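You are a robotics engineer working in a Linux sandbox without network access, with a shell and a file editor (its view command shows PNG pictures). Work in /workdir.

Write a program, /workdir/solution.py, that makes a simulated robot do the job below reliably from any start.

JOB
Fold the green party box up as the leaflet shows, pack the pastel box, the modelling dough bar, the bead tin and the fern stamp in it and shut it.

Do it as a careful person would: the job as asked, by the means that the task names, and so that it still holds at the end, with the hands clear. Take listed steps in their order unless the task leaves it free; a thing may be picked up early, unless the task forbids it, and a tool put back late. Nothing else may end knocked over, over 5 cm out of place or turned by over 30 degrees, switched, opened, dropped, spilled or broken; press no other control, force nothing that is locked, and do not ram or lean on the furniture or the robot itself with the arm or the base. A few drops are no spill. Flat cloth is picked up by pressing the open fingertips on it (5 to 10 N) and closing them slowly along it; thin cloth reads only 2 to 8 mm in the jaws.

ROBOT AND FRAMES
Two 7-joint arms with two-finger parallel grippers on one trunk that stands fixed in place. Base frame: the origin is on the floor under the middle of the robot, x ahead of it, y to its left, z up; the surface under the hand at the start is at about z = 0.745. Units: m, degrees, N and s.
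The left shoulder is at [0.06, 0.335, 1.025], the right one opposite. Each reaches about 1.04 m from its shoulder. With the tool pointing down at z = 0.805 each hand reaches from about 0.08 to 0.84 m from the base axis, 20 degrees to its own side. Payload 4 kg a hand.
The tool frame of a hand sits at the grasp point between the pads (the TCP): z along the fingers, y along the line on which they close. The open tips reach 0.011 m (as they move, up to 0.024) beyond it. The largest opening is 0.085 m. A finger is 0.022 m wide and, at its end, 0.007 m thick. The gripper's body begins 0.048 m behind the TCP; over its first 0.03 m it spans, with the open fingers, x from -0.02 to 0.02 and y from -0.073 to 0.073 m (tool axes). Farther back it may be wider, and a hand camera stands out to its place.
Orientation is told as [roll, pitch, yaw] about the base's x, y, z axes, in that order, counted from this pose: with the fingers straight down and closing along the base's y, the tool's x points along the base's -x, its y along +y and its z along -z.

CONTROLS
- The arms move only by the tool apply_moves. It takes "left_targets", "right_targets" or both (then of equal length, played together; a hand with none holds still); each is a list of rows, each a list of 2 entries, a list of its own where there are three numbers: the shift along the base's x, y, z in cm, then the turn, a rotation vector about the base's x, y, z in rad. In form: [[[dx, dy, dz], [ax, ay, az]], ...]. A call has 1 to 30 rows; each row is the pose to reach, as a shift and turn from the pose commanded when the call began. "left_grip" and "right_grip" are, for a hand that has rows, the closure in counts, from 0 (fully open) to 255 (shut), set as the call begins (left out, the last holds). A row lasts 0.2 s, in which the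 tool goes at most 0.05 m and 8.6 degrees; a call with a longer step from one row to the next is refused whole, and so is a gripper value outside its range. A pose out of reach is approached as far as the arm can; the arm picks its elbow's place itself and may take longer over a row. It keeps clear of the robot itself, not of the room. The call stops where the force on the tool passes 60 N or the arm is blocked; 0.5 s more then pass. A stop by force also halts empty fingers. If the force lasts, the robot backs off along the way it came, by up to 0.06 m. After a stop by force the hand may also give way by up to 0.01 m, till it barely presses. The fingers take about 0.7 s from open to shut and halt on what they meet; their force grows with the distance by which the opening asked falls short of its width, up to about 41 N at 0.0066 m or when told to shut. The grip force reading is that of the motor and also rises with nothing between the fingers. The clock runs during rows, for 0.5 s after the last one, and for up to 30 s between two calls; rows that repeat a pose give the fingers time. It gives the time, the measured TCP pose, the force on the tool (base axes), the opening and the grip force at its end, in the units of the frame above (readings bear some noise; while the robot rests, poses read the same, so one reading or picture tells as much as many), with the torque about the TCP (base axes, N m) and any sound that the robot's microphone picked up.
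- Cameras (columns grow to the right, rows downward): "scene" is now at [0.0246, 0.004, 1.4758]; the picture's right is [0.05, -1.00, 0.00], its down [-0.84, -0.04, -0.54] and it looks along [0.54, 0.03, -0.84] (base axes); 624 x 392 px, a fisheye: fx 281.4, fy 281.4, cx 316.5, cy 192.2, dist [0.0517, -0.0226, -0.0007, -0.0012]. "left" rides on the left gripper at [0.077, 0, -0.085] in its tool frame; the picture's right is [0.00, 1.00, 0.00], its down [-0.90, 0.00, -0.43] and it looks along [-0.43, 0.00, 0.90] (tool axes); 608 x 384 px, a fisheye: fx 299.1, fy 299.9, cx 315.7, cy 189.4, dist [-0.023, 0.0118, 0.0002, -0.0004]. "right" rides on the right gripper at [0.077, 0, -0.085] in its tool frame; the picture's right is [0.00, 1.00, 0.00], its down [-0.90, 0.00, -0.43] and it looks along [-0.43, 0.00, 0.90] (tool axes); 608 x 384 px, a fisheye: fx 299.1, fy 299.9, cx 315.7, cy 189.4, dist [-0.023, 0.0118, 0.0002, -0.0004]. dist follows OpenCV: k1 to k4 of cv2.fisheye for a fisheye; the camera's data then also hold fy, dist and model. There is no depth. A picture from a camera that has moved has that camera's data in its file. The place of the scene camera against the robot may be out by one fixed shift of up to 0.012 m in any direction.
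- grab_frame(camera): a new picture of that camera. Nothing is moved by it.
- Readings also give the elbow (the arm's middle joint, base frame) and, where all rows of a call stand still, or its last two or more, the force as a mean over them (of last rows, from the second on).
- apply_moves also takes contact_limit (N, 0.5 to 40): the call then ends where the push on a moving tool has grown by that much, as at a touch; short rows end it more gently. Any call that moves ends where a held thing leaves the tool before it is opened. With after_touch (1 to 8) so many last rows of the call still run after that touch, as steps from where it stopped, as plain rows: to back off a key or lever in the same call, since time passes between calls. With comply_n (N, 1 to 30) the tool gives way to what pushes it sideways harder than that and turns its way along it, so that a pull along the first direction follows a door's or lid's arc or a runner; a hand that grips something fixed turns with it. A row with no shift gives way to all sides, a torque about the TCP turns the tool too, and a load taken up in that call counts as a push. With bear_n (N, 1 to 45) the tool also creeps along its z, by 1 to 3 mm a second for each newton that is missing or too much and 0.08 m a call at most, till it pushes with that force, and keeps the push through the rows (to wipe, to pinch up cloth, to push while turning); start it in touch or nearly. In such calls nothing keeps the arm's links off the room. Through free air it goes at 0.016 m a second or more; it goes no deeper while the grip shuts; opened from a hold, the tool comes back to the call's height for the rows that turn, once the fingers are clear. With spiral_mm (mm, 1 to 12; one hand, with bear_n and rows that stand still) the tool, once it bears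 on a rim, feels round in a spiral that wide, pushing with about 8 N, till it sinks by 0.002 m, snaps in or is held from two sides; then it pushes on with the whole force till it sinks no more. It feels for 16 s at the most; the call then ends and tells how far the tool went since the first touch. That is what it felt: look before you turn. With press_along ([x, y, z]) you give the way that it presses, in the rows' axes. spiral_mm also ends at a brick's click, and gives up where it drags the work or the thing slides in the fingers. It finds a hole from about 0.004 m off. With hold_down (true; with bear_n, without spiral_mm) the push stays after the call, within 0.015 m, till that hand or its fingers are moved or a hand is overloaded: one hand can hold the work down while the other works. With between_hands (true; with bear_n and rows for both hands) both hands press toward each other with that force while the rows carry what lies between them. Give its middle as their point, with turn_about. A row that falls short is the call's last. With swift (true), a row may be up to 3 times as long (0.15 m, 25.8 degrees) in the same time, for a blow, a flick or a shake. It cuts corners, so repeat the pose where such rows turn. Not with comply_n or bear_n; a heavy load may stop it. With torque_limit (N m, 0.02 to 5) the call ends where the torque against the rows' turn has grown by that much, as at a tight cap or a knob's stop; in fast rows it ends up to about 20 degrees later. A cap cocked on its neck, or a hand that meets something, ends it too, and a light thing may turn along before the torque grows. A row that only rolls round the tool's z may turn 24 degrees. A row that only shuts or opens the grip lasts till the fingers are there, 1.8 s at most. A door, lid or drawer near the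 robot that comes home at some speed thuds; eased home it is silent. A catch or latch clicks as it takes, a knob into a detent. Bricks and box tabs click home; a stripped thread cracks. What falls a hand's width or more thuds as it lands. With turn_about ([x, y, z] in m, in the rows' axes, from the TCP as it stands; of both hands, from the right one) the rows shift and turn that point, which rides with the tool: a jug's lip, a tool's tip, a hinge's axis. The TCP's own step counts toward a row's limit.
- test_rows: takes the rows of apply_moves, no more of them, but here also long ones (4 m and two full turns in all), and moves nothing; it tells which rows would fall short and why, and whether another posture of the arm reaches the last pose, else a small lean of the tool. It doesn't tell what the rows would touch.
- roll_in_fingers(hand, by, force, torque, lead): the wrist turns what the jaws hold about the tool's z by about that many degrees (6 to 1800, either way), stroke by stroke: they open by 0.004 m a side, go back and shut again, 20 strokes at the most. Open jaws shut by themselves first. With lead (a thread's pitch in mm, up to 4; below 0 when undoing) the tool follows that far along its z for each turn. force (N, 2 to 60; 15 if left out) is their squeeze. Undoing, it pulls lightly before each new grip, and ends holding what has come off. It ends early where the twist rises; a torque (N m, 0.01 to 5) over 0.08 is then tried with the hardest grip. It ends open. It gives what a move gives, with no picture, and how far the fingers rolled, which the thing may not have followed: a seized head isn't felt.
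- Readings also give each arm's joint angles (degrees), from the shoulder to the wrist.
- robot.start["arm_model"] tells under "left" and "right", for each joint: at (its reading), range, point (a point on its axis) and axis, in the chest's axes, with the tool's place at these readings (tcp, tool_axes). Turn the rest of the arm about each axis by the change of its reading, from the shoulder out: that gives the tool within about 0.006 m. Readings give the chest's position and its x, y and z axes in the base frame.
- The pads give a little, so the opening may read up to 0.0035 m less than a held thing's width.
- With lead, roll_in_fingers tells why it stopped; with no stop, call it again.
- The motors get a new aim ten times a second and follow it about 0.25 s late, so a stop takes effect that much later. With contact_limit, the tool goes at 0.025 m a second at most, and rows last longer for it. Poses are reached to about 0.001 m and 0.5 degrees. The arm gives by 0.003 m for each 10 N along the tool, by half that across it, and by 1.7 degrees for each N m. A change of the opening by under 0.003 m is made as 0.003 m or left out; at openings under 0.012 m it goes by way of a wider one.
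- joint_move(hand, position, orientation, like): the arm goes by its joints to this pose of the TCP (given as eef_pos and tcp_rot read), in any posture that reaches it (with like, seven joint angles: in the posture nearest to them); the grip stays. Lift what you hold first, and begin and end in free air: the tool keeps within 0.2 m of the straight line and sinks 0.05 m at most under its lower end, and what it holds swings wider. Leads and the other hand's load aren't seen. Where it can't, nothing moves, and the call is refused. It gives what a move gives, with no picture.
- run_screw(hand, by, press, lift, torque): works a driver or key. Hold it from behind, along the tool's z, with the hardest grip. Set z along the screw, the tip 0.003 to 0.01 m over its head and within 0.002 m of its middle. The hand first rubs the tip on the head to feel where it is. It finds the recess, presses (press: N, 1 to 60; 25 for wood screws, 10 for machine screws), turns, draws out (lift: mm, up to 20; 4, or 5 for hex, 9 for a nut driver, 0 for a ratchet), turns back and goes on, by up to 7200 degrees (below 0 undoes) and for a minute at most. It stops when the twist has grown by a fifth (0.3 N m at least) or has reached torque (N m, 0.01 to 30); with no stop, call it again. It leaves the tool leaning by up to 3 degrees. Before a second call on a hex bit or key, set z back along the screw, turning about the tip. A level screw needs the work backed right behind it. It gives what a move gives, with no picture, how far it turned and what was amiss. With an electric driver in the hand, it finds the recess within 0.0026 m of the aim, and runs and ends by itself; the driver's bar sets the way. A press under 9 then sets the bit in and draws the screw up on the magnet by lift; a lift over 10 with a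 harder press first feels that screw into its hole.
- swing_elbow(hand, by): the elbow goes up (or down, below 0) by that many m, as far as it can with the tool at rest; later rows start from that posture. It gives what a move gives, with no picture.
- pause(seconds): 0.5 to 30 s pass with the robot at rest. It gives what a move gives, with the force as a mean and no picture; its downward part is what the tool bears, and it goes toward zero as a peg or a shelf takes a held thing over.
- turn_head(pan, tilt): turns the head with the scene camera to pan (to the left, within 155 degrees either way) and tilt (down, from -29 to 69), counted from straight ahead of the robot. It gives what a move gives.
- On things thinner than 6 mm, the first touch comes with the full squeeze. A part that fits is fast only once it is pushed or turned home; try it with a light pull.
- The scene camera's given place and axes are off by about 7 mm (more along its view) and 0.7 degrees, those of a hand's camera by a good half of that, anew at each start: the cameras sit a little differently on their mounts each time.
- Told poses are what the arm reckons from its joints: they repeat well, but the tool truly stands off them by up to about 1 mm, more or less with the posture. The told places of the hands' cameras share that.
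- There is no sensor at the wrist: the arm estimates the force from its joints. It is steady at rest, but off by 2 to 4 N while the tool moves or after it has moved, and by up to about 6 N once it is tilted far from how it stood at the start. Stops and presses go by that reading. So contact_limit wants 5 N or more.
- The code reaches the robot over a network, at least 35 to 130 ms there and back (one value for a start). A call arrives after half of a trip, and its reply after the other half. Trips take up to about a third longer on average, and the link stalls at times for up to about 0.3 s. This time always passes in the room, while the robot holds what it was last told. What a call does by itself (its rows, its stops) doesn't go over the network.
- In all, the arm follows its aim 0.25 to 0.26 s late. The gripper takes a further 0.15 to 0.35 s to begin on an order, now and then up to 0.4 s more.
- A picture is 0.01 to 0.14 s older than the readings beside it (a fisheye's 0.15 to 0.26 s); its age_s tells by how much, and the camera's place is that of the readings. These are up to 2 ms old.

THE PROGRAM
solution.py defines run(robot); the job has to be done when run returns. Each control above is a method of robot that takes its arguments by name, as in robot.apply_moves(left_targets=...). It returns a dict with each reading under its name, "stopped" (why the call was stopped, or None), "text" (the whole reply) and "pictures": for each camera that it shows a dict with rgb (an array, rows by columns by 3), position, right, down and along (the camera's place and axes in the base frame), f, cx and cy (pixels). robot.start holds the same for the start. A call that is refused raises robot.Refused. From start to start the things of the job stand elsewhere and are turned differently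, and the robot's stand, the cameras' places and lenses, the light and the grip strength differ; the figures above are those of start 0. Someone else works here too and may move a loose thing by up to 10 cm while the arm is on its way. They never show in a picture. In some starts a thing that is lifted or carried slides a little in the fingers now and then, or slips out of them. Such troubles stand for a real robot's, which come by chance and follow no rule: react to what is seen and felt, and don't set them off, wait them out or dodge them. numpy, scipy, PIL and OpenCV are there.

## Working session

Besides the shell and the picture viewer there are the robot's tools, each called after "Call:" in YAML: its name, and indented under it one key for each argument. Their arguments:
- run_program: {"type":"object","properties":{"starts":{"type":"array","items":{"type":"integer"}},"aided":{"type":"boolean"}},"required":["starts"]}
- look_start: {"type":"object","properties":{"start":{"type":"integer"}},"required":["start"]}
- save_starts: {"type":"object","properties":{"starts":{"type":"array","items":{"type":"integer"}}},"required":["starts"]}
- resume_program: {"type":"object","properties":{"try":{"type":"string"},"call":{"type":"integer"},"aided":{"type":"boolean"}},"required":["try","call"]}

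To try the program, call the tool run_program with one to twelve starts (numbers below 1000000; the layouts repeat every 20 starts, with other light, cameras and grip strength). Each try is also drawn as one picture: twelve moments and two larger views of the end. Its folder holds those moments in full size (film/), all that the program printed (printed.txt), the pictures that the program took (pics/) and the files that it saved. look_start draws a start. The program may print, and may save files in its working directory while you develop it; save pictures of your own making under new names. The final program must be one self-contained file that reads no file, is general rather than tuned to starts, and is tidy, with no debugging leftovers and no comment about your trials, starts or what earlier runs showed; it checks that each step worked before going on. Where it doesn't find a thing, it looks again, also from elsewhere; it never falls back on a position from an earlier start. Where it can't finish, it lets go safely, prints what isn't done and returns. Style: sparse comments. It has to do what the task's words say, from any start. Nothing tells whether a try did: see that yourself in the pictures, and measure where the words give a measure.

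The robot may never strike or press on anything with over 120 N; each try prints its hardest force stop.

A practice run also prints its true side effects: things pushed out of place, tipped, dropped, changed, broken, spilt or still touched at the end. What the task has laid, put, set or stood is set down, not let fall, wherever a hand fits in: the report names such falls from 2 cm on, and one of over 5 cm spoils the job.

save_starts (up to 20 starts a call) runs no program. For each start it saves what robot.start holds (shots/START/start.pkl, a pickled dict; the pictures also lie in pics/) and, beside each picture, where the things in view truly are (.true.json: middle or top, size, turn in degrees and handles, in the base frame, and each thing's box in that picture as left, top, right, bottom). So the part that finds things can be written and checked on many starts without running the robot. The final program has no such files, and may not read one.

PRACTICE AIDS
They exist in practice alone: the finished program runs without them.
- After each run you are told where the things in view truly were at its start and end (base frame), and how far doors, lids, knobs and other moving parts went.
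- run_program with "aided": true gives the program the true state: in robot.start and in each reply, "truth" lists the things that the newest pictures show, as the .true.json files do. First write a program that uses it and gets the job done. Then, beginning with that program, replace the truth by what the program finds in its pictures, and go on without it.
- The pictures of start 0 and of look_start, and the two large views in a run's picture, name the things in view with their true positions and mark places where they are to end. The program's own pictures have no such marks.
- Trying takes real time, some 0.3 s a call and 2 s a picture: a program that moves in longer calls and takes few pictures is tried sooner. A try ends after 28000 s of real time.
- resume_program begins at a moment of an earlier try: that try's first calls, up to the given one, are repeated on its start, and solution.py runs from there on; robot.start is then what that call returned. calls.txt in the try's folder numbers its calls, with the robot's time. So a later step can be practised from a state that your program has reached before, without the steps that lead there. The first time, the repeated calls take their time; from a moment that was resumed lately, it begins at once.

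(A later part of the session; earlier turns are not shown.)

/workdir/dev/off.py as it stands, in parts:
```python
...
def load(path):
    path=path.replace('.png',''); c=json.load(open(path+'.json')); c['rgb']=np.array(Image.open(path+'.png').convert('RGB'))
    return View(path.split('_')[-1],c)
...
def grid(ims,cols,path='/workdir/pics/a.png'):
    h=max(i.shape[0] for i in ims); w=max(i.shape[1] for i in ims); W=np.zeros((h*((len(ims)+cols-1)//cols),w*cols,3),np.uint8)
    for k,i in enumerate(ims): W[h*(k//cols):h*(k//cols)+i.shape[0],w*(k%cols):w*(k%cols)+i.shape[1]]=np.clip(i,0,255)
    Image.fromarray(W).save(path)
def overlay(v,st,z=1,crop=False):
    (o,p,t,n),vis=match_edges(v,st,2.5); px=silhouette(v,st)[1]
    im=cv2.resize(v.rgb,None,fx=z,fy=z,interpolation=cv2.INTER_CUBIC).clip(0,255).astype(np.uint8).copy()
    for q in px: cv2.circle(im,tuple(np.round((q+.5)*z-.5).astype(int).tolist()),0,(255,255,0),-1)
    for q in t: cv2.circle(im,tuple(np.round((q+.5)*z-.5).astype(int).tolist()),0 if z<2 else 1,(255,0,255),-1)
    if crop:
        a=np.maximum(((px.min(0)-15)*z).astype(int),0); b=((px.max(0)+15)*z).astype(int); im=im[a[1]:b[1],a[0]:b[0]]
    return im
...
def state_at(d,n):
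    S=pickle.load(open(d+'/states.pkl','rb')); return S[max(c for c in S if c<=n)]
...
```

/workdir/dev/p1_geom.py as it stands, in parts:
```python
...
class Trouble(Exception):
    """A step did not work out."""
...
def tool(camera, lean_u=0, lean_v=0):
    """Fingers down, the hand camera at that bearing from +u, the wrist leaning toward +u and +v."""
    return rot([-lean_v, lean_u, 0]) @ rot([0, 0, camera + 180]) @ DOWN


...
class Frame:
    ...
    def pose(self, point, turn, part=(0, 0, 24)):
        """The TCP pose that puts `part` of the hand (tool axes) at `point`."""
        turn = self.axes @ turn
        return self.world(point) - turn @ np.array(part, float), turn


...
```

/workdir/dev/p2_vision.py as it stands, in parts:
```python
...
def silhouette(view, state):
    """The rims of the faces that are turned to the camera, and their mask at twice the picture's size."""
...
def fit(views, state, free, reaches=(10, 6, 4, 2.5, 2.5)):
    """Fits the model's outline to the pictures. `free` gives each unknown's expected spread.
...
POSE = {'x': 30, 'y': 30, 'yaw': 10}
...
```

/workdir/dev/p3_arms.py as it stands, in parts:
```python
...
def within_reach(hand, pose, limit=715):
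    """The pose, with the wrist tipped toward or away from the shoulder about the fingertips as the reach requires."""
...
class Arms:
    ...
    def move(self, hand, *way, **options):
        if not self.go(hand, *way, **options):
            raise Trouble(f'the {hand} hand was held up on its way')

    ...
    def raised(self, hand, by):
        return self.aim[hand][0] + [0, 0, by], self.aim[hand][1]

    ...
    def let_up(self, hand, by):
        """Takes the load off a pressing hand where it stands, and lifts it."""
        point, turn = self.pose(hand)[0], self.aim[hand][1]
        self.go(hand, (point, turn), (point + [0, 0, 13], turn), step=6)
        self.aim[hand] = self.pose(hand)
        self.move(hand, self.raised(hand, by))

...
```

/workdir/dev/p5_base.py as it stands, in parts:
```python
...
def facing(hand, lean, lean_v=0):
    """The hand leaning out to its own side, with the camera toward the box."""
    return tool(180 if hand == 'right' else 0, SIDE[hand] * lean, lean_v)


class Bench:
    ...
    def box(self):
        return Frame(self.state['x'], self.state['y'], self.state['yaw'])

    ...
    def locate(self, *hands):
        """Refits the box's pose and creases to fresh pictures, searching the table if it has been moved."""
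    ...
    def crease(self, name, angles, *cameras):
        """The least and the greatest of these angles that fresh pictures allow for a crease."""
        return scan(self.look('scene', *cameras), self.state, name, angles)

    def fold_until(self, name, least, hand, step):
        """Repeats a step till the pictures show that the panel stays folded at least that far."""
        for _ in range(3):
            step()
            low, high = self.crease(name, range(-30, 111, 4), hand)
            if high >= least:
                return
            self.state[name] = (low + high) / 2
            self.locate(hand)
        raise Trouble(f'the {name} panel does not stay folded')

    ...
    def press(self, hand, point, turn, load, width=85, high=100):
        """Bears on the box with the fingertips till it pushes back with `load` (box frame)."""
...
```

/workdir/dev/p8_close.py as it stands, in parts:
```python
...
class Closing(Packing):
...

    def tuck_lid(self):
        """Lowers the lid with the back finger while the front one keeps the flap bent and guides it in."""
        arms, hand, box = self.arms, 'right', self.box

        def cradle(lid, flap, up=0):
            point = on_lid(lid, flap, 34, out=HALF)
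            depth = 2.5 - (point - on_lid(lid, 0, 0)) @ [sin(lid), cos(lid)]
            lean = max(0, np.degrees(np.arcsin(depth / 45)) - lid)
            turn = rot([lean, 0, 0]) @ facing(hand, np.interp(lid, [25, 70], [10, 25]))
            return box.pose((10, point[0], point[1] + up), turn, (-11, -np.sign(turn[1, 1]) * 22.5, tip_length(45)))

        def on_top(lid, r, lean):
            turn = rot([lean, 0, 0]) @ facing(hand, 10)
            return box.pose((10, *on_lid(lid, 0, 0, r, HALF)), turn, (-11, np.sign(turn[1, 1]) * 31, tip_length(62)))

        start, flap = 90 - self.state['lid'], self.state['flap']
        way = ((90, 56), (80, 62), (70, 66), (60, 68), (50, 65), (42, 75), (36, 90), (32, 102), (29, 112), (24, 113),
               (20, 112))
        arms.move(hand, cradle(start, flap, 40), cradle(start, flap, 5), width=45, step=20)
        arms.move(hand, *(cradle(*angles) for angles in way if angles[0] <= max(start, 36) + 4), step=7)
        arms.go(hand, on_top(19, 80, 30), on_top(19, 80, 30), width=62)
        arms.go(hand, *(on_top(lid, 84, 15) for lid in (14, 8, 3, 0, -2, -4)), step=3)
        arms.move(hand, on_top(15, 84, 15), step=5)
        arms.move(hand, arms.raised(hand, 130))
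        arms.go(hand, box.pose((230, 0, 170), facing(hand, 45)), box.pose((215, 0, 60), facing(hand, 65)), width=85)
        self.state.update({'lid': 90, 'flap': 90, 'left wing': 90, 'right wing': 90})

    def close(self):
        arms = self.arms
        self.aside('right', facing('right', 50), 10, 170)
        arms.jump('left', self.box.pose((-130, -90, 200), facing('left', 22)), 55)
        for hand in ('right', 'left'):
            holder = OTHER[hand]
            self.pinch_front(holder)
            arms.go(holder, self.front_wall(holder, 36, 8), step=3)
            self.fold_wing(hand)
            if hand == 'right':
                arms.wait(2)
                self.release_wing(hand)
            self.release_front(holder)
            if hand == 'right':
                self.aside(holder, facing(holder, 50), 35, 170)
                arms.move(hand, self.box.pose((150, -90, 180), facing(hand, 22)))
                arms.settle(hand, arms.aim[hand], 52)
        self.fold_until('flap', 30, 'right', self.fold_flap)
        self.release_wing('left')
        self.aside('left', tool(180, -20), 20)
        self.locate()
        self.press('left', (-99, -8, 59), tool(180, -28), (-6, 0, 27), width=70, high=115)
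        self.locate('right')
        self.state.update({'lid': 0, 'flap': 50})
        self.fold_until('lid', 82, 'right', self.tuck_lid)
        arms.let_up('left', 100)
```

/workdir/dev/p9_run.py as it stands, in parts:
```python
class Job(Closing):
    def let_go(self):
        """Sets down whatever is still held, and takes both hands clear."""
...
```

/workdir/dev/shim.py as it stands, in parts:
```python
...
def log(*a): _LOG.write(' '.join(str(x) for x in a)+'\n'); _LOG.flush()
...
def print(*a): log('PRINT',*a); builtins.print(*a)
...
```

```bash
cd /workdir; python3 - <<'E'
p='/workdir/dev/p8_close.py'; s=open(p).read()
s=s.replace("""        start, flap = 90 - self.state['lid'], self.state['flap']
""","""        start, flap = 90 - self.state['lid'], min(self.state['flap'], 58)
""")
s=s.replace("""        arms.move(hand, cradle(start, flap, 40), cradle(start, flap, 5), width=45, step=20)
""","""        arms.move(hand, arms.raised(hand, max(0, 190 - arms.aim[hand][0][2])), width=45)
        arms.move(hand, cradle(start, flap, 40), cradle(start, flap, 5), step=20)
""")
s=s.replace("""        arms.let_up('left', 100)
""","""        arms.let_up('left', 100)
        if self.crease('lid', range(0, 111, 4), 'right')[1] < 82:
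            raise Trouble('the lid has sprung open')
""")
open(p,'w').write(s)
E
./V 076_start57 515 548 | cut -c1-170
```

```text
515 release_wing L (-165 50 153) F(0 -1 -0) w65 d(1,8,-2.5) lw=104
518 SETTLE [] L tip u -215..-209 v -37..-36 z 138..147 dq [ 13 -27 9 16 6 -20 -188]
520 LOCATE 0.94 [ 424.4 196.6 -101. ] d(-0,-0,-0.3) sd [0.5 0.5 0.4] lid=4 flap=50 lw=105 rbe=86 rfe=85 rw=100 |
525 press L (-99 -7 61) F(-5 -3 24) w74 d(-0,-0,-0.4)
528 LOCATE right 0.86 [ 424.6 196.4 -100.9] d(-0,-1,-0.5) sd [0.5 0.4 0.3] lid=5 flap=50 lw=110 rbe=86 rfe=86 rw=101 |
529 tuck_lid R (0 60 213) F(-1 -1 2) w45 d(-0,-1,-0.5)
531 . R (-1 -33 82) F(-1 -3 5) w46 d(-0,-1,-0.1) B=91 L=66 T=111
532 . R (-0 -39 74) F(-1 -0 2) w63 T=103
533 . R (-0 -52 52) F(-0 0 7) w63 d(-0,-1,-0.5) L=91 T=89
534 . R (-0 -48 78) F(-0 -1 -0) w62 
535 . R (-0 -48 207) F(-1 -1 -0) w62 
536 . R (227 0 65) F(-1 -2 1) w85 
539 scan lid (86.0, 110.0) ['scene', 'right']
.540 STOP stopped in row 5 (left hand): the held thing left the tool; the commanded pose is now the measured one w 0.0 0.0 [0.3, -0.0, 0.8]
.541 L (-98 -7 72) F(0 1 -1) w69 d(1,-1,-0.5)
.542 L (-97 -7 172) F(-1 0 -2) w69 
PRINT The box is folded, packed and shut.
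543 let_go>grip L (-99 -7 176) F(-1 -0 -2) w81 
544 let_go L (-99 -7 236) F(-2 -2 -1) w81 
545 let_go>grip R (227 1 65) F(-0 -2 0) w85 
546 let_go R (227 0 125) F(1 -2 0) w85 
```

```bash
cd /workdir; cat > dev/x.py <<'E'
def STEP(self):
    arms=self.arms; go0=arms.go; n=[0]
    def go(hand,*way,**kw):
        if len(way)==6 and kw.get('step')==3 and n[0]==0:
            n[0]=1; log('INJECT skip'); return True
        return go0(hand,*way,**kw)
    mv0=arms.move
    def move(hand,*way,**kw):
        if n[0]==1 and kw.get('step')==5:
            n[0]=2; return mv0(hand,arms.raised(hand,60),step=5)
        return mv0(hand,*way,**kw)
    arms.go=go; arms.move=move
    self.state.update({'lid': 0, 'flap': 50})
    self.fold_until('lid', 82, 'right', self.tuck_lid)
    arms.let_up('left', 100)
    log(self.crease('lid', range(0, 111, 4), 'right'))
    self.let_go()
E
./R 076_start57 528 dev/x.py
```

```text
1557 solution.py
```

Call:
resume_program:
  try: "076_start57"
  call: 528
  aided: true

```text
start 57: the program ran to its end; ended at 962 s after 27 calls; force stops 0; side effects: none; picture: runs/077_start57/film.png
truly, at the start (base frame, m): green party box middle [0.392, 0.129, 0.746], turned -85.0 degrees; pastel box middle [0.507, -0.209, 0.762], turned -103.0 degrees; green party box inside top [0.396, 0.129, 0.748], turned -85.0 degrees; modelling dough bar middle [0.485, -0.296, 0.763], turned -110.0 degrees; bead tin middle [0.418, -0.18, 0.762], turned -111.0 degrees; fern stamp middle [0.392, -0.269, 0.763], turned -100.0 degrees; green party box right back ear middle [0.493, 0.016, 0.746], turned to 0.0 degrees (shut 90.0, open 0.0); green party box back wall middle [0.483, 0.137, 0.746], turned to -0.0 degrees (shut 90.0, open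 0.0); green party box right outer wall middle [0.404, 0.002, 0.746], turned to 0.0 degrees (shut 90.0, open 0.0); green party box right wall top middle [0.407, -0.031, 0.746], turned to 0.0 degrees (shut 90.0, open 0.0); green party box right lid wing middle [0.583, 0.038, 0.746], turned to 0.0 degrees (shut 90.0, open 0.0); green party box lid middle [0.572, 0.146, 0.746], turned to 0.0 degrees (shut 90.0, open 0.0); green party box right inner wall middle [0.41, -0.063, 0.746], turned to 0.0 degrees (shut 90.0, open 0.0); green party box right front ear middle [0.314, -0.001, 0.746], turned to -0.0 degrees (shut 90.0, open 0.0); green party box front wall middle [0.302, 0.121, 0.746], turned to 0.0 degrees (shut 90.0, open 0.0); green party box left back ear middle [0.47, 0.259, 0.746], turned to 0.0 degrees (shut 90.0, open 0.0)
truly, at the end (base frame, m): green party box middle [0.423, 0.196, 0.746], turned -101.0 degrees; pastel box middle [0.453, 0.23, 0.756], turned 169.0 degrees; green party box inside top [0.427, 0.195, 0.748], turned -101.0 degrees; modelling dough bar middle [0.39, 0.168, 0.757], turned -101.0 degrees; bead tin middle [0.44, 0.159, 0.756], turned -101.0 degrees; fern stamp middle [0.397, 0.247, 0.757], turned -100.0 degrees; green party box left lid wing middle [0.446, 0.275, 0.841], turned to 103.2 degrees (shut 90.0, open 0.0); green party box left wall top middle [0.442, 0.289, 0.805], turned to 91.7 degrees (shut 90.0, open 0.0)
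truly, parts that move: green party box right back ear turns from 90 (shut) to 0 (open) degrees: 0 at the start, -30.2 to 158.6 on the way, 89.5 at the end; green party box back wall turns from 90 (shut) to 0 (open) degrees: -0 at the start, -0 to 148.6 on the way, 90.9 at the end; green party box right outer wall turns from 90 (shut) to 0 (open) degrees: 0 at the start, -0.1 to 90.5 on the way, 89.5 at the end; green party box right wall top turns from 90 (shut) to 0 (open) degrees: 0 at the start, -0.3 to 98.6 on the way, 91.1 at the end; green party box right lid wing turns from 90 (shut) to 0 (open) degrees: 0 at the start, 0 to 172 on the way, 98 at the end; green party box lid turns from 90 (shut) to 0 (open) degrees: 0 at the start, -4.4 to 65.7 on the way, 36.3 at the end; green party box right inner wall turns from 90 (shut) to 0 (open) degrees: 0 at the start, 0 to 106.9 on the way, 88.2 at the end; green party box right front ear turns from 90 (shut) to 0 (open) degrees: -0 at the start, -38.8 to 160.7 on the way, 89.5 at the end
```

```bash
cd /workdir; ./V 077_start57 | cut -c1-170; cat > /tmp/t.py <<'E'
exec(open('/workdir/dev/off.py').read())
d='/workdir/runs/077_start57'; fs=sorted(glob.glob(d+'/pics/*.png')); print([f[-14:] for f in fs]); st=state_at(d,600)
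st={**st,'lid':36,'flap':58,'left wing':100,'right wing':98}
V=[load(f) for f in fs if '/000_' not in f][:2]
grid([overlay(v,st) for v in V],2)
for s in (st,{**st,'flap':90,'left wing':90,'right wing':90}):
  for v in V:
    ev=cv2.resize(v.evidence,None,fx=2,fy=2); print([int(np.sum(ev*silhouette(v,{**s,'lid':a})[2])/4) for a in range(0,111,10)])
E
python3 /tmp/t.py
```

```text
529 tuck_lid R (-11 33 250) F(0 -3 1) w45 d(-2,-1,-0.5) B=89 F=90 T=50 lbe=90 lfe=90 li=87 lo=90 lt=92 lw=103
530 . R (0 59 213) F(-2 -1 1) w44 
532 . R (-1 -33 82) F(-1 -2 5) w46 L=65 T=112 lw=110 rw=98
533 . R (-1 -39 77) F(-1 1 7) w63 T=102
INJECT skip
534 . R (-1 -40 134) F(-2 1 -0) w62 
535 . R (-2 -40 263) F(-2 1 1) w62 
536 . R (226 0 64) F(1 -1 2) w85 d(-2,-1,-0.7) L=54 T=90 lw=106
539 scan lid (34.0, 86.0) ['scene', 'right'] L=37 T=59 lw=103
.540 STOP stopped in row 4 (left hand): the held thing left the tool; the commanded pose is now the measured one w 0.0 0.0 [0.3, -0.0, 0.8]
.541 L (-97 -7 73) F(0 -0 -2) w71 d(1,-2,-0.5)
.542 L (-97 -8 173) F(-1 -1 -2) w71 d(1,-2,-0.4) rbe=90 rfe=90 ri=88 ro=90 rt=91
.545 scan lid (36.0, 64.0) ['scene', 'right']
(36.0, 64.0)
546 let_go>grip L (-99 -7 177) F(0 0 -1) w83 
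547 let_go L (-100 -7 237) F(-0 -2 -1) w83 
548 let_go>grip R (226 0 66) F(-0 0 1) w85 
549 let_go R (227 -1 125) F(-1 -2 -0) w85 
['/577_right.png', '/587_scene.png', '/588_right.png', '/593_scene.png', '/594_right.png']
[5263, 2881, 1760, -1018, -2824, -3320, -2899, -1969, -675, 726, 2166, 2174]
[37, 463, 1043, 1654, 2043, 1986, 1912, 1871, 1737, 1631, 1614, 1685]
[5016, 3077, 2197, 1664, 635, 404, 777, 1496, 2191, 2205, 2188, 2174]
[7, 504, 1087, 1698, 2015, 1993, 1929, 1879, 1855, 1863, 1866, 1874]
```

View /workdir/pics/a.png

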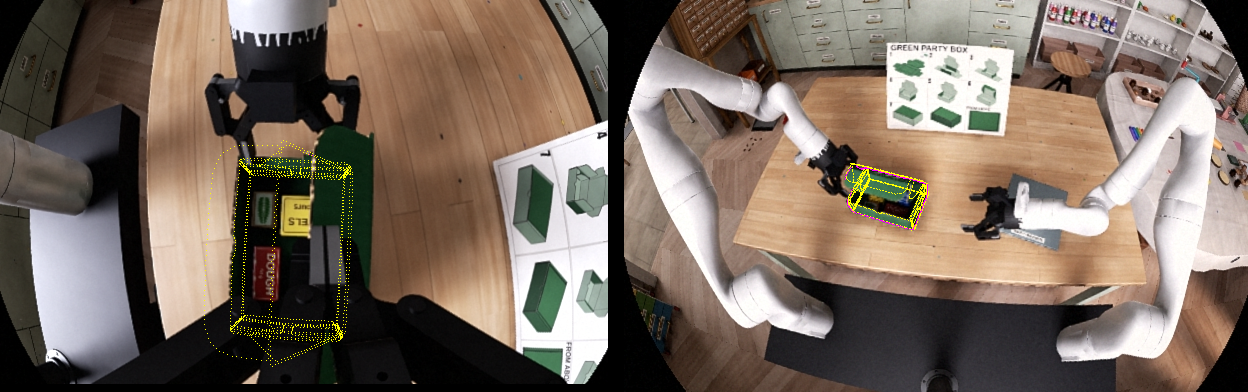

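```bash
cd /workdir; cat > /tmp/t.py <<'E'
exec(open('/workdir/dev/off.py').read())
d='/workdir/runs/077_start57'; fs=sorted(glob.glob(d+'/pics/*.png')); st=state_at(d,600)
s={**st,'lid':36,'flap':90,'left wing':90,'right wing':90}
def sc(v,s):
    ev=cv2.resize(v.evidence,None,fx=2,fy=2); return [int(np.sum(ev*silhouette(v,{**s,'lid':a})[2])/4) for a in range(0,111,10)]
ims=[]
for f in (fs[2],fs[4]):
    v=load(f); print(sc(v,s))
v=load(fs[2]); ims+=[overlay(v,s),np.repeat(v.evidence[...,None]*127+127,3,-1)]
for r in ('072_start23','072_start34','076_start57'):
    d='/workdir/runs/'+r; fs=sorted(glob.glob(d+'/pics/*.png')); s={**state_at(d,900),'lid':90,'flap':90,'left wing':90,'right wing':90}
    print(r,sc(load(fs[-2]),s),sc(load(fs[-1]),s))
    if r=='072_start23': v=load(fs[-1]); ims+=[overlay(v,s),np.repeat(v.evidence[...,None]*127+127,3,-1)]
grid(ims,2)
E
python3 /tmp/t.py
```

```text
[13194, 14112, 15120, 16246, 16589, 16604, 16703, 16357, 16462, 16165, 16164, 16132]
[13732, 14656, 15655, 16759, 17103, 17120, 17199, 16823, 16927, 16691, 16687, 16684]
072_start23 [646, 1066, 1563, 2090, 2442, 2450, 2477, 2513, 2540, 2544, 2548, 2553] [15326, 16172, 17036, 17824, 17861, 17834, 17628, 17130, 17477, 17985, 17982, 18001]
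072_start34 [814, 1223, 1719, 2246, 2634, 2642, 2665, 2695, 2716, 2719, 2724, 2729] [16557, 17368, 17856, 18025, 18011, 17980, 17895, 17412, 17710, 18028, 18019, 18027]
076_start57 [760, 1222, 1739, 2243, 2455, 2477, 2526, 2575, 2621, 2628, 2633, 2639] [14760, 15489, 16092, 16740, 17057, 17010, 17074, 16639, 17032, 17885, 17904, 17884]
```

View /workdir/pics/a.png

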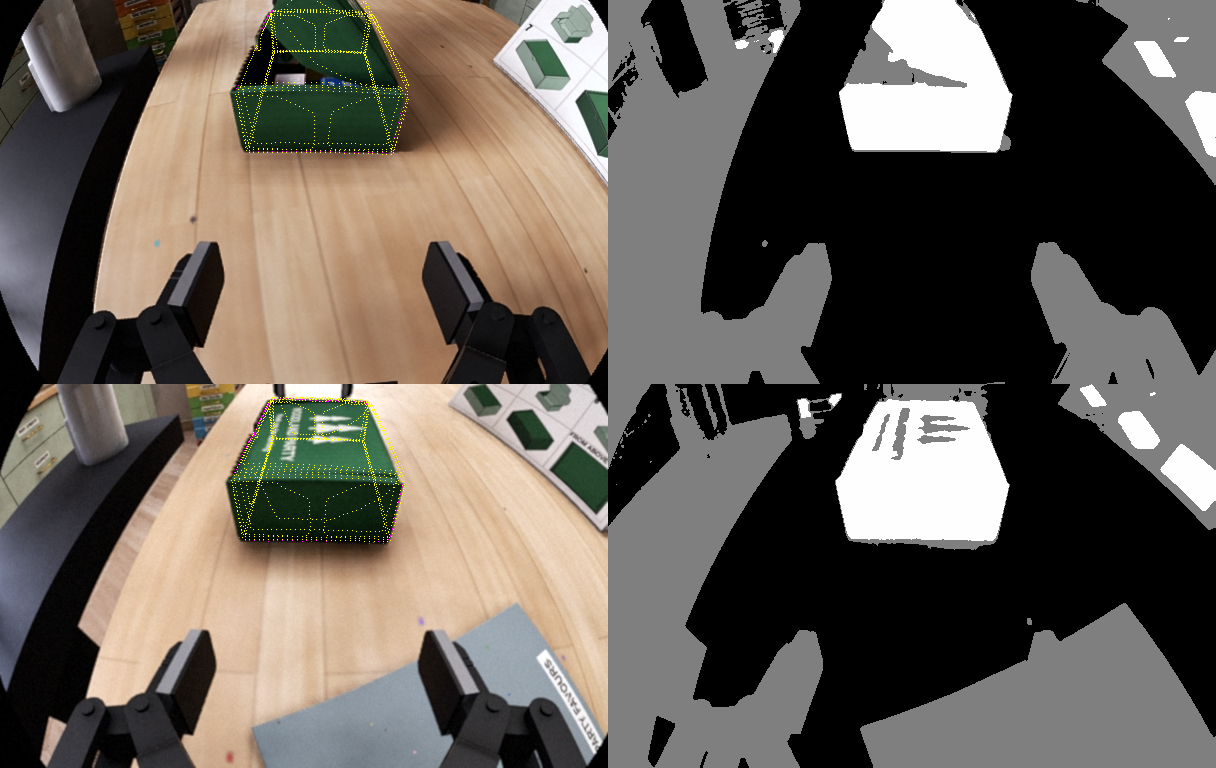

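```bash
cd /workdir; python3 - <<'E'
p='/workdir/dev/p8_close.py'; s=open(p).read()
s=s.replace("""    def tuck_lid(self):""","""    def tuck_lid(self, start, flap):""")
s=s.replace("""        start, flap = 90 - self.state['lid'], min(self.state['flap'], 58)
""","")
s=s.replace("""        arms.move(hand, arms.raised(hand, 130))
        arms.go(hand, box.pose((230, 0, 170), facing(hand, 45)), box.pose((215, 0, 60), facing(hand, 65)), width=85)
        self.state.update({'lid': 90, 'flap': 90, 'left wing': 90, 'right wing': 90})
""","""        arms.move(hand, arms.raised(hand, 130))

    def shut_lid(self):
        arms, start, flap = self.arms, 90 - self.state['lid'], min(self.state['flap'], 58)
        self.locate()
        self.press('left', (-99, -8, 59), tool(180, -28), (-6, 0, 27), width=70, high=115)
        self.locate('right')
        self.tuck_lid(start, flap)
        arms.let_up('left', 100)
        arms.go('right', within_reach('right', self.box.pose((200, 0, 140), facing('right', 70))), width=85)
        self.state.update({'lid': 90, 'flap': 90, 'left wing': 90, 'right wing': 90})
""")
i=s.index("        self.locate()\n        self.press('left', (-99, -8, 59), tool(180, -28), (-6, 0, 27), width=70, high=115)\n        self.locate('right')\n        self.state")
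s=s[:i]+"""        self.state['lid'] = 0
        self.fold_until('lid', 86, 'right', self.shut_lid)
"""
open(p,'w').write(s)
E
tail -32 dev/p8_close.py; python3 - <<'E'
p='/workdir/dev/x.py'; s=open(p).read()
s=s[:s.index("    self.state.update({'lid': 0")]+"""    self.state.update({'lid': 0, 'flap': 50, 'left wing':100,'right wing':100})
    self.fold_until('lid', 86, 'right', self.shut_lid)
    self.let_go()
"""
open(p,'w').write(s)
E
./R 076_start57 518 dev/x.py
```

```text
    def shut_lid(self):
        arms, start, flap = self.arms, 90 - self.state['lid'], min(self.state['flap'], 58)
        self.locate()
        self.press('left', (-99, -8, 59), tool(180, -28), (-6, 0, 27), width=70, high=115)
        self.locate('right')
        self.tuck_lid(start, flap)
        arms.let_up('left', 100)
        arms.go('right', within_reach('right', self.box.pose((200, 0, 140), facing('right', 70))), width=85)
        self.state.update({'lid': 90, 'flap': 90, 'left wing': 90, 'right wing': 90})

    def close(self):
        arms = self.arms
        self.aside('right', facing('right', 50), 10, 170)
        arms.jump('left', self.box.pose((-130, -90, 200), facing('left', 22)), 55)
        for hand in ('right', 'left'):
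            holder = OTHER[hand]
            self.pinch_front(holder)
            arms.go(holder, self.front_wall(holder, 36, 8), step=3)
            self.fold_wing(hand)
            if hand == 'right':
                arms.wait(2)
                self.release_wing(hand)
            self.release_front(holder)
            if hand == 'right':
                self.aside(holder, facing(holder, 50), 35, 170)
                arms.move(hand, self.box.pose((150, -90, 180), facing(hand, 22)))
                arms.settle(hand, arms.aim[hand], 52)
        self.fold_until('flap', 30, 'right', self.fold_flap)
        self.release_wing('left')
        self.aside('left', tool(180, -20), 20)
        self.state['lid'] = 0
        self.fold_until('lid', 86, 'right', self.shut_lid)
1556 solution.py
```

Call:
resume_program:
  try: "076_start57"
  call: 518
  aided: true

```text
start 57: the program ran to its end; ended at 957 s after 34 calls; force stops 0; side effects: none; picture: runs/078_start57/film.png
truly, at the start (base frame, m): green party box middle [0.392, 0.129, 0.746], turned -85.0 degrees; pastel box middle [0.507, -0.209, 0.762], turned -103.0 degrees; green party box inside top [0.396, 0.129, 0.748], turned -85.0 degrees; modelling dough bar middle [0.485, -0.296, 0.763], turned -110.0 degrees; bead tin middle [0.418, -0.18, 0.762], turned -111.0 degrees; fern stamp middle [0.392, -0.269, 0.763], turned -100.0 degrees; green party box right back ear middle [0.493, 0.016, 0.746], turned to 0.0 degrees (shut 90.0, open 0.0); green party box back wall middle [0.483, 0.137, 0.746], turned to -0.0 degrees (shut 90.0, open 0.0); green party box right outer wall middle [0.404, 0.002, 0.746], turned to 0.0 degrees (shut 90.0, open 0.0); green party box right wall top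 middle [0.407, -0.031, 0.746], turned to 0.0 degrees (shut 90.0, open 0.0); green party box right lid wing middle [0.583, 0.038, 0.746], turned to 0.0 degrees (shut 90.0, open 0.0); green party box lid middle [0.572, 0.146, 0.746], turned to 0.0 degrees (shut 90.0, open 0.0); green party box right inner wall middle [0.41, -0.063, 0.746], turned to 0.0 degrees (shut 90.0, open 0.0); green party box right front ear middle [0.314, -0.001, 0.746], turned to -0.0 degrees (shut 90.0, open 0.0); green party box front wall middle [0.302, 0.121, 0.746], turned to 0.0 degrees (shut 90.0, open 0.0); green party box left back ear middle [0.47, 0.259, 0.746], turned to 0.0 degrees (shut 90.0, open 0.0)
truly, at the end (base frame, m): green party box middle [0.424, 0.198, 0.746], turned -102.0 degrees; pastel box middle [0.454, 0.232, 0.756], turned 169.0 degrees; green party box inside top [0.427, 0.197, 0.748], turned -102.0 degrees; modelling dough bar middle [0.39, 0.17, 0.757], turned -101.0 degrees; bead tin middle [0.44, 0.161, 0.756], turned -101.0 degrees; fern stamp middle [0.398, 0.249, 0.757], turned -100.0 degrees; green party box left wall top middle [0.443, 0.291, 0.805], turned to 91.9 degrees (shut 90.0, open 0.0)
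truly, parts that move: green party box right back ear turns from 90 (shut) to 0 (open) degrees: 0 at the start, -30.2 to 158.6 on the way, 89.6 at the end; green party box back wall turns from 90 (shut) to 0 (open) degrees: -0 at the start, -0 to 148.6 on the way, 91.1 at the end; green party box right outer wall turns from 90 (shut) to 0 (open) degrees: 0 at the start, -0.1 to 90.5 on the way, 89.5 at the end; green party box right wall top turns from 90 (shut) to 0 (open) degrees: 0 at the start, -0.3 to 98.6 on the way, 91.1 at the end; green party box right lid wing turns from 90 (shut) to 0 (open) degrees: 0 at the start, 0 to 172 on the way, 98 at the end; green party box lid turns from 90 (shut) to 0 (open) degrees: 0 at the start, -4.4 to 69.6 on the way, 68.8 at the end; green party box right inner wall turns from 90 (shut) to 0 (open) degrees: 0 at the start, 0 to 106.9 on the way, 88.2 at the end; green party box right front ear turns from 90 (shut) to 0 (open) degrees: -0 at the start, -38.8 to 160.7 on the way, 89.5 at the end
```

```bash
cd /workdir; ./V 078_start57 | cut -c1-170; cat > /tmp/t.py <<'E'
exec(open('/workdir/dev/off.py').read())
d='/workdir/runs/078_start57'; fs=sorted(glob.glob(d+'/pics/*.png')); st=state_at(d,530)
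s={**st,'lid':90,'flap':90,'left wing':90,'right wing':90}
def sc(v,s):
    ev=cv2.resize(v.evidence,None,fx=2,fy=2); return [int(np.sum(ev*silhouette(v,{**s,'lid':a})[2])/4) for a in range(-30,111,10)]
R=[f for f in fs if 'right' in f]; ims=[]
for f in (R[2],R[-1]):
    v=load(f); print(sc(v,s)); ims.append(overlay(v,s))
grid(ims,2)
E
python3 /tmp/t.py
```

```text
520 LOCATE 0.94 [ 423.8 198.4 -101.4] d(-2,-0,0.1) sd [0.5 0.5 0.4] flap=50 lw=106 rfe=86 rw=100 | T=50 lbe=90 lfe=90 li=87 lo=90 lt=92 lw=104 rt=91 rw=98
521 shut_lid>press L (-99 -8 73) F(-0 -0 -1) w70 d(-2,-0,-0.0) B=89 F=90
525 . L (-99 -6 61) F(-6 -1 24) w74 
528 LOCATE right 0.88 [ 423.9 198.3 -101.1] d(-2,-0,-0.3) sd [0.5 0.4 0.3] flap=50 lw=108 rw=100 |
529 shut_lid>tuck_lid R (-9 34 250) F(-0 -2 1) w45 d(-2,-0,-0.3)
530 . R (0 60 213) F(-0 1 2) w45 d(-1,-0,-0.3)
532 . R (-1 -33 82) F(-0 -3 4) w46 L=66 T=110
533 . R (-0 -41 74) F(-1 -0 1) w63 L=70 T=102
INJECT skip
534 . R (-0 -41 135) F(-1 -1 -1) w63 
535 . R (-0 -41 265) F(-1 1 1) w63 
536 STOP stopped in row 5 (left hand): the held thing left the tool; the commanded pose is now the measured one w 0.08 0.0 [0.3, 0.2, 1.0]
537 shut_lid L (-98 -6 73) F(-1 -1 -2) w71 d(0,0,-0.6)
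538 . L (-98 -6 173) F(0 -0 -1) w71 
539 . R (212 0 144) F(-1 -3 1) w85 d(0,0,-0.7)
542 scan lid (66.0, 110.0) ['scene', 'right']
543 let_go>grip L (-100 -7 176) F(-1 -0 -2) w83 
544 let_go L (-100 -6 237) F(-2 -0 -2) w83 rbe=90 rfe=90 ri=88 ro=90
545 let_go>grip R (213 -0 145) F(-1 -3 2) w85 
546 let_go R (213 1 205) F(-1 -4 -0) w85 d(0,0,-0.6)
550 let_go>park R (212 0 277) F(0 -2 -1) w85 sw74 n288 q[-46, 65, -94, 136, 126, 10, -59]Traceback (most recent call last):
  File "/tmp/t.py", line 7, in <module>
    for f in (R[2],R[-1]):
              ~^^^
IndexError: list index out of range
```

View /workdir/pics/a.png

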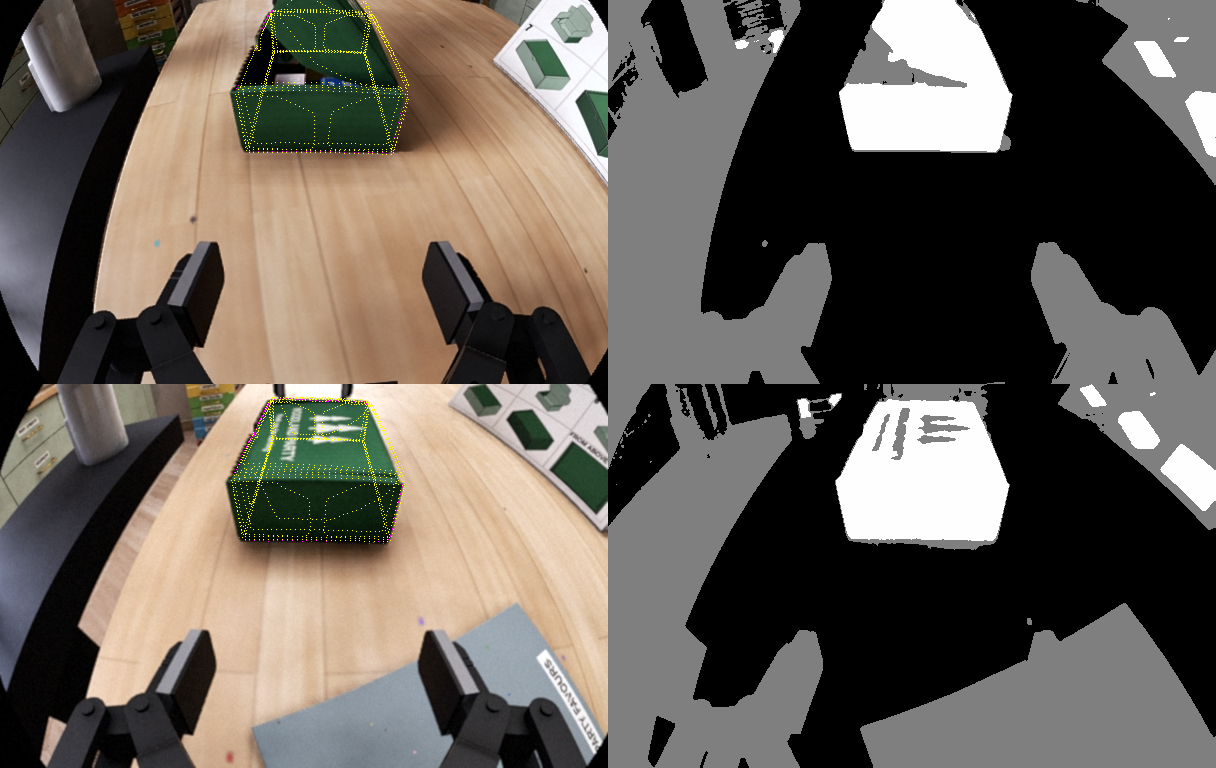

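```bash
cd /workdir; cat > /tmp/t.py <<'E'
exec(open('/workdir/dev/off.py').read())
d='/workdir/runs/078_start57'; fs=sorted(glob.glob(d+'/pics/*.png')); st=state_at(d,530)
s={**st,'lid':90,'flap':90,'left wing':90,'right wing':90}
def sc(v,s):
    ev=cv2.resize(v.evidence,None,fx=2,fy=2); return [int(np.sum(ev*silhouette(v,{**s,'lid':a})[2])/4) for a in range(-30,111,10)]
ims=[]
for f in fs[-2:]:
    v=load(f); print(sc(v,s)); ims.append(overlay(v,s))
grid(ims,2)
V=[load(f) for f in fs[-2:]]
for l0 in (90,70,45):
    r=fit(V,{**s,'lid':l0},{**POSE,'lid':20}); print(l0,r[0]['lid'],r[1],r[2]['lid'])
E
python3 /tmp/t.py
```

```text
[202, 379, 655, 1019, 1460, 1960, 2499, 2551, 2607, 2672, 2732, 2746, 2749, 2754, 2758]
[3928, 5125, 6592, 8296, 10262, 11854, 12604, 13248, 13998, 14920, 16306, 15954, 15552, 15558, 15562]
90 70.6402579753287 0.9565217391304348 0.37187316788392283
70 70.61778366483945 0.9565868263473054 0.3704382476929276
45 70.60095458651524 0.9535232383808095 0.3693159017122915
```

View /workdir/pics/a.png

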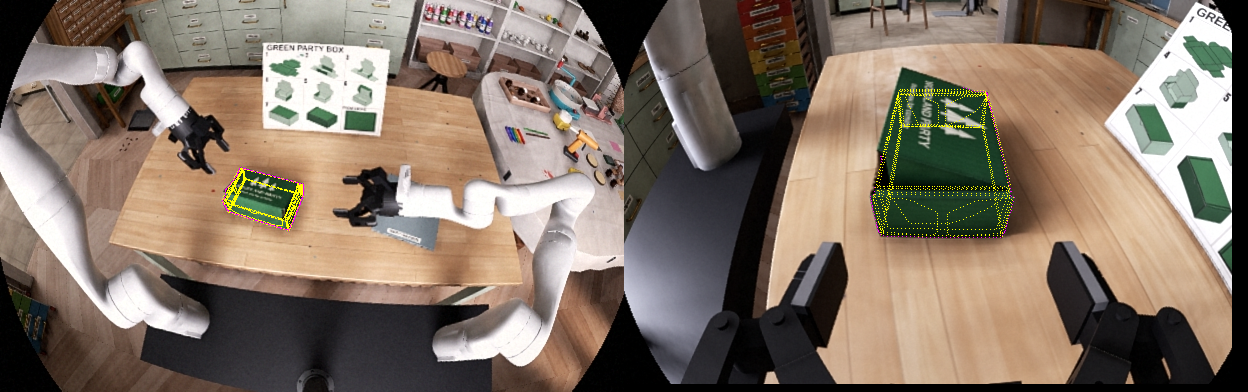

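```bash
cd /workdir; python3 - <<'E'
p='/workdir/dev/p5_base.py'; s=open(p).read()
s=s.replace("def fold_until(self, name, least, hand, step):","def fold_until(self, name, least, hand, step, angles=range(-30, 111, 4)):").replace("self.crease(name, range(-30, 111, 4), hand)","self.crease(name, angles, hand)")
open(p,'w').write(s)
p='/workdir/dev/p8_close.py'; s=open(p).read()
s=s.replace("self.fold_until('lid', 86, 'right', self.shut_lid)","self.fold_until('lid', 87, 'right', self.shut_lid, range(30, 91, 3))")
open(p,'w').write(s)
open('/workdir/dev/x.py','w').write('''
def STEP(self):
    arms=self.arms; go0=arms.go; n=[0]
    def go(hand,*way,**kw):
        if kw.get('step')==7 and n[0]==0:
            return go0(hand,*way[:-3],**kw)
        if kw.get('width')==62 and n[0]==0: return go0(hand,arms.raised(hand,10),width=62)
        if len(way)==6 and kw.get('step')==3 and n[0] in(0,2):
            n[0]+=1; log('INJECT skip'); return True
        if n[0] in(1,3) and kw.get('step')==5:
            n[0]+=1; return go0(hand,arms.raised(hand,60),step=5)
        return go0(hand,*way,**kw)
    arms.go=go
    self.state.update({'lid': 0, 'flap': 50, 'left wing':100,'right wing':100})
    self.fold_until('lid', 87, 'right', self.shut_lid, range(30, 91, 3))
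    self.let_go()
''')
E
./R 076_start57 518 dev/x.py
```

```text
1557 solution.py
```

Call:
resume_program:
  try: "076_start57"
  call: 518
  aided: true

```text
start 57: the program ran to its end; ended at 1027 s after 89 calls; force stops 0; side effects: none; picture: runs/079_start57/film.png
truly, at the start (base frame, m): green party box middle [0.392, 0.129, 0.746], turned -85.0 degrees; pastel box middle [0.507, -0.209, 0.762], turned -103.0 degrees; green party box inside top [0.396, 0.129, 0.748], turned -85.0 degrees; modelling dough bar middle [0.485, -0.296, 0.763], turned -110.0 degrees; bead tin middle [0.418, -0.18, 0.762], turned -111.0 degrees; fern stamp middle [0.392, -0.269, 0.763], turned -100.0 degrees; green party box right back ear middle [0.493, 0.016, 0.746], turned to 0.0 degrees (shut 90.0, open 0.0); green party box back wall middle [0.483, 0.137, 0.746], turned to -0.0 degrees (shut 90.0, open 0.0); green party box right outer wall middle [0.404, 0.002, 0.746], turned to 0.0 degrees (shut 90.0, open 0.0); green party box right wall top middle [0.407, -0.031, 0.746], turned to 0.0 degrees (shut 90.0, open 0.0); green party box right lid wing middle [0.583, 0.038, 0.746], turned to 0.0 degrees (shut 90.0, open 0.0); green party box lid middle [0.572, 0.146, 0.746], turned to 0.0 degrees (shut 90.0, open 0.0); green party box right inner wall middle [0.41, -0.063, 0.746], turned to 0.0 degrees (shut 90.0, open 0.0); green party box right front ear middle [0.314, -0.001, 0.746], turned to -0.0 degrees (shut 90.0, open 0.0); green party box front wall middle [0.302, 0.121, 0.746], turned to 0.0 degrees (shut 90.0, open 0.0); green party box left back ear middle [0.47, 0.259, 0.746], turned to 0.0 degrees (shut 90.0, open 0.0)
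truly, at the end (base frame, m): green party box middle [0.424, 0.196, 0.746], turned -102.0 degrees; pastel box middle [0.455, 0.23, 0.756], turned 169.0 degrees; green party box inside top [0.428, 0.196, 0.748], turned -102.0 degrees; modelling dough bar middle [0.391, 0.169, 0.757], turned -101.0 degrees; bead tin middle [0.441, 0.159, 0.756], turned -101.0 degrees; fern stamp middle [0.399, 0.247, 0.757], turned -101.0 degrees; green party box left wall top middle [0.444, 0.29, 0.805], turned to 91.7 degrees (shut 90.0, open 0.0)
truly, parts that move: green party box right back ear turns from 90 (shut) to 0 (open) degrees: 0 at the start, 0 to 89.5 on the way, 89.5 at the end; green party box back wall turns from 90 (shut) to 0 (open) degrees: -0 at the start, -0 to 91.3 on the way, 90.2 at the end; green party box right outer wall turns from 90 (shut) to 0 (open) degrees: 0 at the start, 0 to 89.5 on the way, 89.5 at the end; green party box right wall top turns from 90 (shut) to 0 (open) degrees: 0 at the start, 0 to 91.2 on the way, 91 at the end; green party box right lid wing turns from 90 (shut) to 0 (open) degrees: 0 at the start, 0 to 98.1 on the way, 98 at the end; green party box lid turns from 90 (shut) to 0 (open) degrees: 0 at the start, -1.2 to 91.5 on the way, 91.5 at the end; green party box right inner wall turns from 90 (shut) to 0 (open) degrees: 0 at the start, 0 to 88.3 on the way, 88.3 at the end; green party box right front ear turns from 90 (shut) to 0 (open) degrees: -0 at the start, -0 to 89.5 on the way, 89.5 at the end
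```

```bash
cd /workdir; ./V 079_start57 | cut -c1-150
```

```text
520 LOCATE 0.94 [ 423.5 198.6 -101.3] d(-1,0,-0.1) sd [0.5 0.5 0.4] flap=50 lw=106 rfe=85 rw=100 | B=89 F=90 T=50 li=87 lo=90 lt=92 lw=104 rt=91 rw=98
525 shut_lid>press L (-99 -7 61) F(-4 -1 23) w74 d(-1,0,-0.1)
528 LOCATE right 0.86 [ 424. 198.3 -101.1] d(-2,-0,-0.3) sd [0.5 0.4 0.3] flap=50 lw=111 rw=100 |
529 shut_lid>tuck_lid R (-9 33 250) F(0 -2 1) w45 d(-2,-0,-0.3)
530 . R (-0 59 214) F(-0 0 2) w45 d(-1,-0,-0.3)
532 . R (-1 -34 104) F(0 -4 6) w46 L=55 T=100 rfe=90
533 . R (0 -34 117) F(-0 -2 2) w63 L=52 T=84
INJECT skip
534 . R (-0 -33 177) F(-2 0 -1) w62 L=26 T=53
535 . R (-0 -33 306) F(-1 -2 1) w62 
536 STOP stopped in row 5 (left hand): the held thing left the tool; the commanded pose is now the measured one w 0.0 0.0 [0.3, 0.2, 1.067]
537 shut_lid L (-98 -6 73) F(-0 -0 -1) w70 
538 . L (-98 -7 173) F(-0 -1 -2) w70 d(-1,-0,-0.6)
539 . R (213 -0 144) F(-2 -3 0) w85 ri=88 ro=90
542 scan lid (30.0, 30.0) ['scene', 'right'] lfe=90
545 LOCATE right 0.79 [ 424. 198.4 -101.1] d(-1,-0,-0.6) sd [0.4 0.3 0.2] lid=23 rbe=86 rfe=85 |
547 LOCATE 0.94 [ 424.1 198.1 -101. ] d(-1,-0,-0.7) sd [0.5 0.5 0.4] lid=25 rbe=86 rfe=85 |
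553 shut_lid>press L (-99 -10 60) F(-7 -2 25) w75 d(0,-0,-0.7)
556 LOCATE right 0.78 [ 423.7 198.3 -101.3] d(0,0,-0.4) sd [0.4 0.3 0.2] lid=23 rbe=86 rfe=84 |
557 shut_lid>tuck_lid R (202 0 182) F(-0 -3 -1) w45 d(0,0,-0.4)
558 . R (0 4 187) F(-1 -1 1) w45 
560 . R (-1 -35 81) F(-0 -2 5) w46 L=71 T=105
561 . R (-0 -41 74) F(0 1 2) w62 L=74 T=101
INJECT skip
562 . R (-0 -41 135) F(0 -1 -0) w62 
563 . R (-0 -40 264) F(0 -1 2) w62 d(1,1,-0.4)
564 STOP stopped in row 5 (left hand): the held thing left the tool; the commanded pose is now the measured one w 0.0 0.0 [0.3, 0.2, 1.0]
565 shut_lid L (-97 -11 71) F(-1 1 -2) w70 
566 . L (-97 -11 172) F(-0 -1 -2) w70 L=66
567 . R (212 1 145) F(0 -3 1) w85 
570 scan lid (66.0, 72.0) ['scene', 'right'] rbe=90
573 LOCATE right 0.94 [ 423.7 197.3 -101.4] d(0,0,-0.2) sd [0.3 0.3 0.2] lid=67 rbe=85 rfe=84 |
575 LOCATE 0.99 [ 424.5 197. -101.1] d(0,-0,-0.5) sd [0.5 0.5 0.4] lid=68 rbe=86 rfe=84 |
580 shut_lid>press L (-98 -7 61) F(-4 -1 26) w75 d(0,-0,-0.5)
583 LOCATE right 0.92 [ 424.6 197. -101.3] d(0,-1,-0.3) sd [0.4 0.3 0.2] front=86 lid=66 rbe=85 rfe=84 |
584 shut_lid>tuck_lid R (202 -1 183) F(1 -3 1) w45 d(0,-1,-0.4)
585 . R (-0 -56 104) F(-2 1 2) w45 
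586 . R (-1 -36 82) F(-1 -4 4) w46 L=79 T=98
587 . R (-0 -40 75) F(-0 2 1) w62 
588 . R (-1 -52 52) F(-2 -0 7) w63 L=92 T=88
589 . R (-0 -49 79) F(-1 1 1) w62 
590 . R (-0 -48 208) F(-1 -0 1) w62 d(-0,0,-0.4)
591 STOP stopped in row 5 (left hand): the held thing left the tool; the commanded pose is now the measured one w 0.0 0.0 [0.373, 0.2, 0.9]
592 shut_lid L (-97 -7 72) F(-0 1 -1) w70 d(1,-0,-0.4)
593 . L (-97 -8 172) F(-1 -0 -1) w70 
594 . R (213 1 146) F(-0 -2 1) w85 
597 scan lid (81.0, 90.0) ['scene', 'right']
598 let_go>grip L (-99 -8 176) F(-2 1 -0) w82 
599 let_go L (-99 -8 236) F(-0 -1 -2) w82 
600 let_go>grip R (212 1 145) F(-1 -2 2) w85 
601 let_go R (213 0 205) F(-0 -3 1) w85 
605 let_go>park R (213 1 277) F(1 -2 1) w85 sw78 n289 q[-46, 68, -96, 135, 115, 12, -48]
```

```bash
cd /workdir; awk 'length>120{print FILENAME":"FNR": "$0}' dev/p[0-9]_*.py; ./B final; python3 - <<'E'
import ast,re,collections
s=open('/workdir/solution.py').read(); t=ast.parse(s)
names=collections.Counter(re.findall(r'[A-Za-z_]\w*',s))
for n in ast.walk(t):
    if isinstance(n,(ast.FunctionDef,ast.ClassDef)) and names[n.name]<2: print('unused',n.name)
    if isinstance(n,ast.FunctionDef):
        st={x.id for x in ast.walk(n) if isinstance(x,ast.Name) and isinstance(x.ctx,ast.Store)}|{a.arg for a in n.args.args}
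        ld={x.id for x in ast.walk(n) if isinstance(x,ast.Name) and isinstance(x.ctx,ast.Load)}
        if st-ld-{'_','self'}: print(n.name,st-ld-{'_'})
for n in t.body:
    if isinstance(n,ast.Assign):
        for x in ast.walk(n.targets[0]):
            if isinstance(x,ast.Name) and names[x.id]<2: print('unused',x.id)
print([l.strip() for l in s.split('\n') if '#' in l])
E
```

```text
dev/p3_arms.py:119:                                                orientation=angles.tolist(), like=posture(hand, pose, swivel)[0].tolist())
dev/p7_pack.py:93:             return sum(min(margin, 0) ** 2 for margin in margins) + abs(wrap(frame.yaw - self.box.yaw)) / 4 + abs(swivel - 40)
dev/p8_close.py:41:         self.arms.move(hand, self.box.pose((k * 110, 61.5, 120), turn), self.box.pose((k * 160, 50, 150), turn), step=12)
dev/p9_run.py:18:                  ('fold the tray', (self.fold_tray,)), ('pack the favours', (self.pack,)), ('shut the lid', (self.close,)))
1431 solution.py
unused run
["HALF = 1.5  # half the card's thickness", 'BOARD, FLOOR = 9, 3  # the heights at which the favours lie, first on their board and then in the box', '# colours: ranges of hue, each with its least saturation; label: the size of the coloured part if it is only a print;', "# grip: which side of the size the jaws span; spot: its place in the box; lean: the hand's lean away from the lid.", "FACE = (-11, 0, 24)  # the tip of the shut fingers' side that is turned away from the camera", "ELBOW = {'left': 75, 'right': 60}  # swivels that keep the wrists bent while they work on the tray", '# Folded card springs back, so each crease is bent well past square and held there.', '# Only a fingertip that stands steeply on the card slides over the creases without catching.', 'if felt is None:  # the touch tells better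 than the pictures where the edge is for this arm', 'TILT = 10  # keeps the outer knuckle above the side wall']
```

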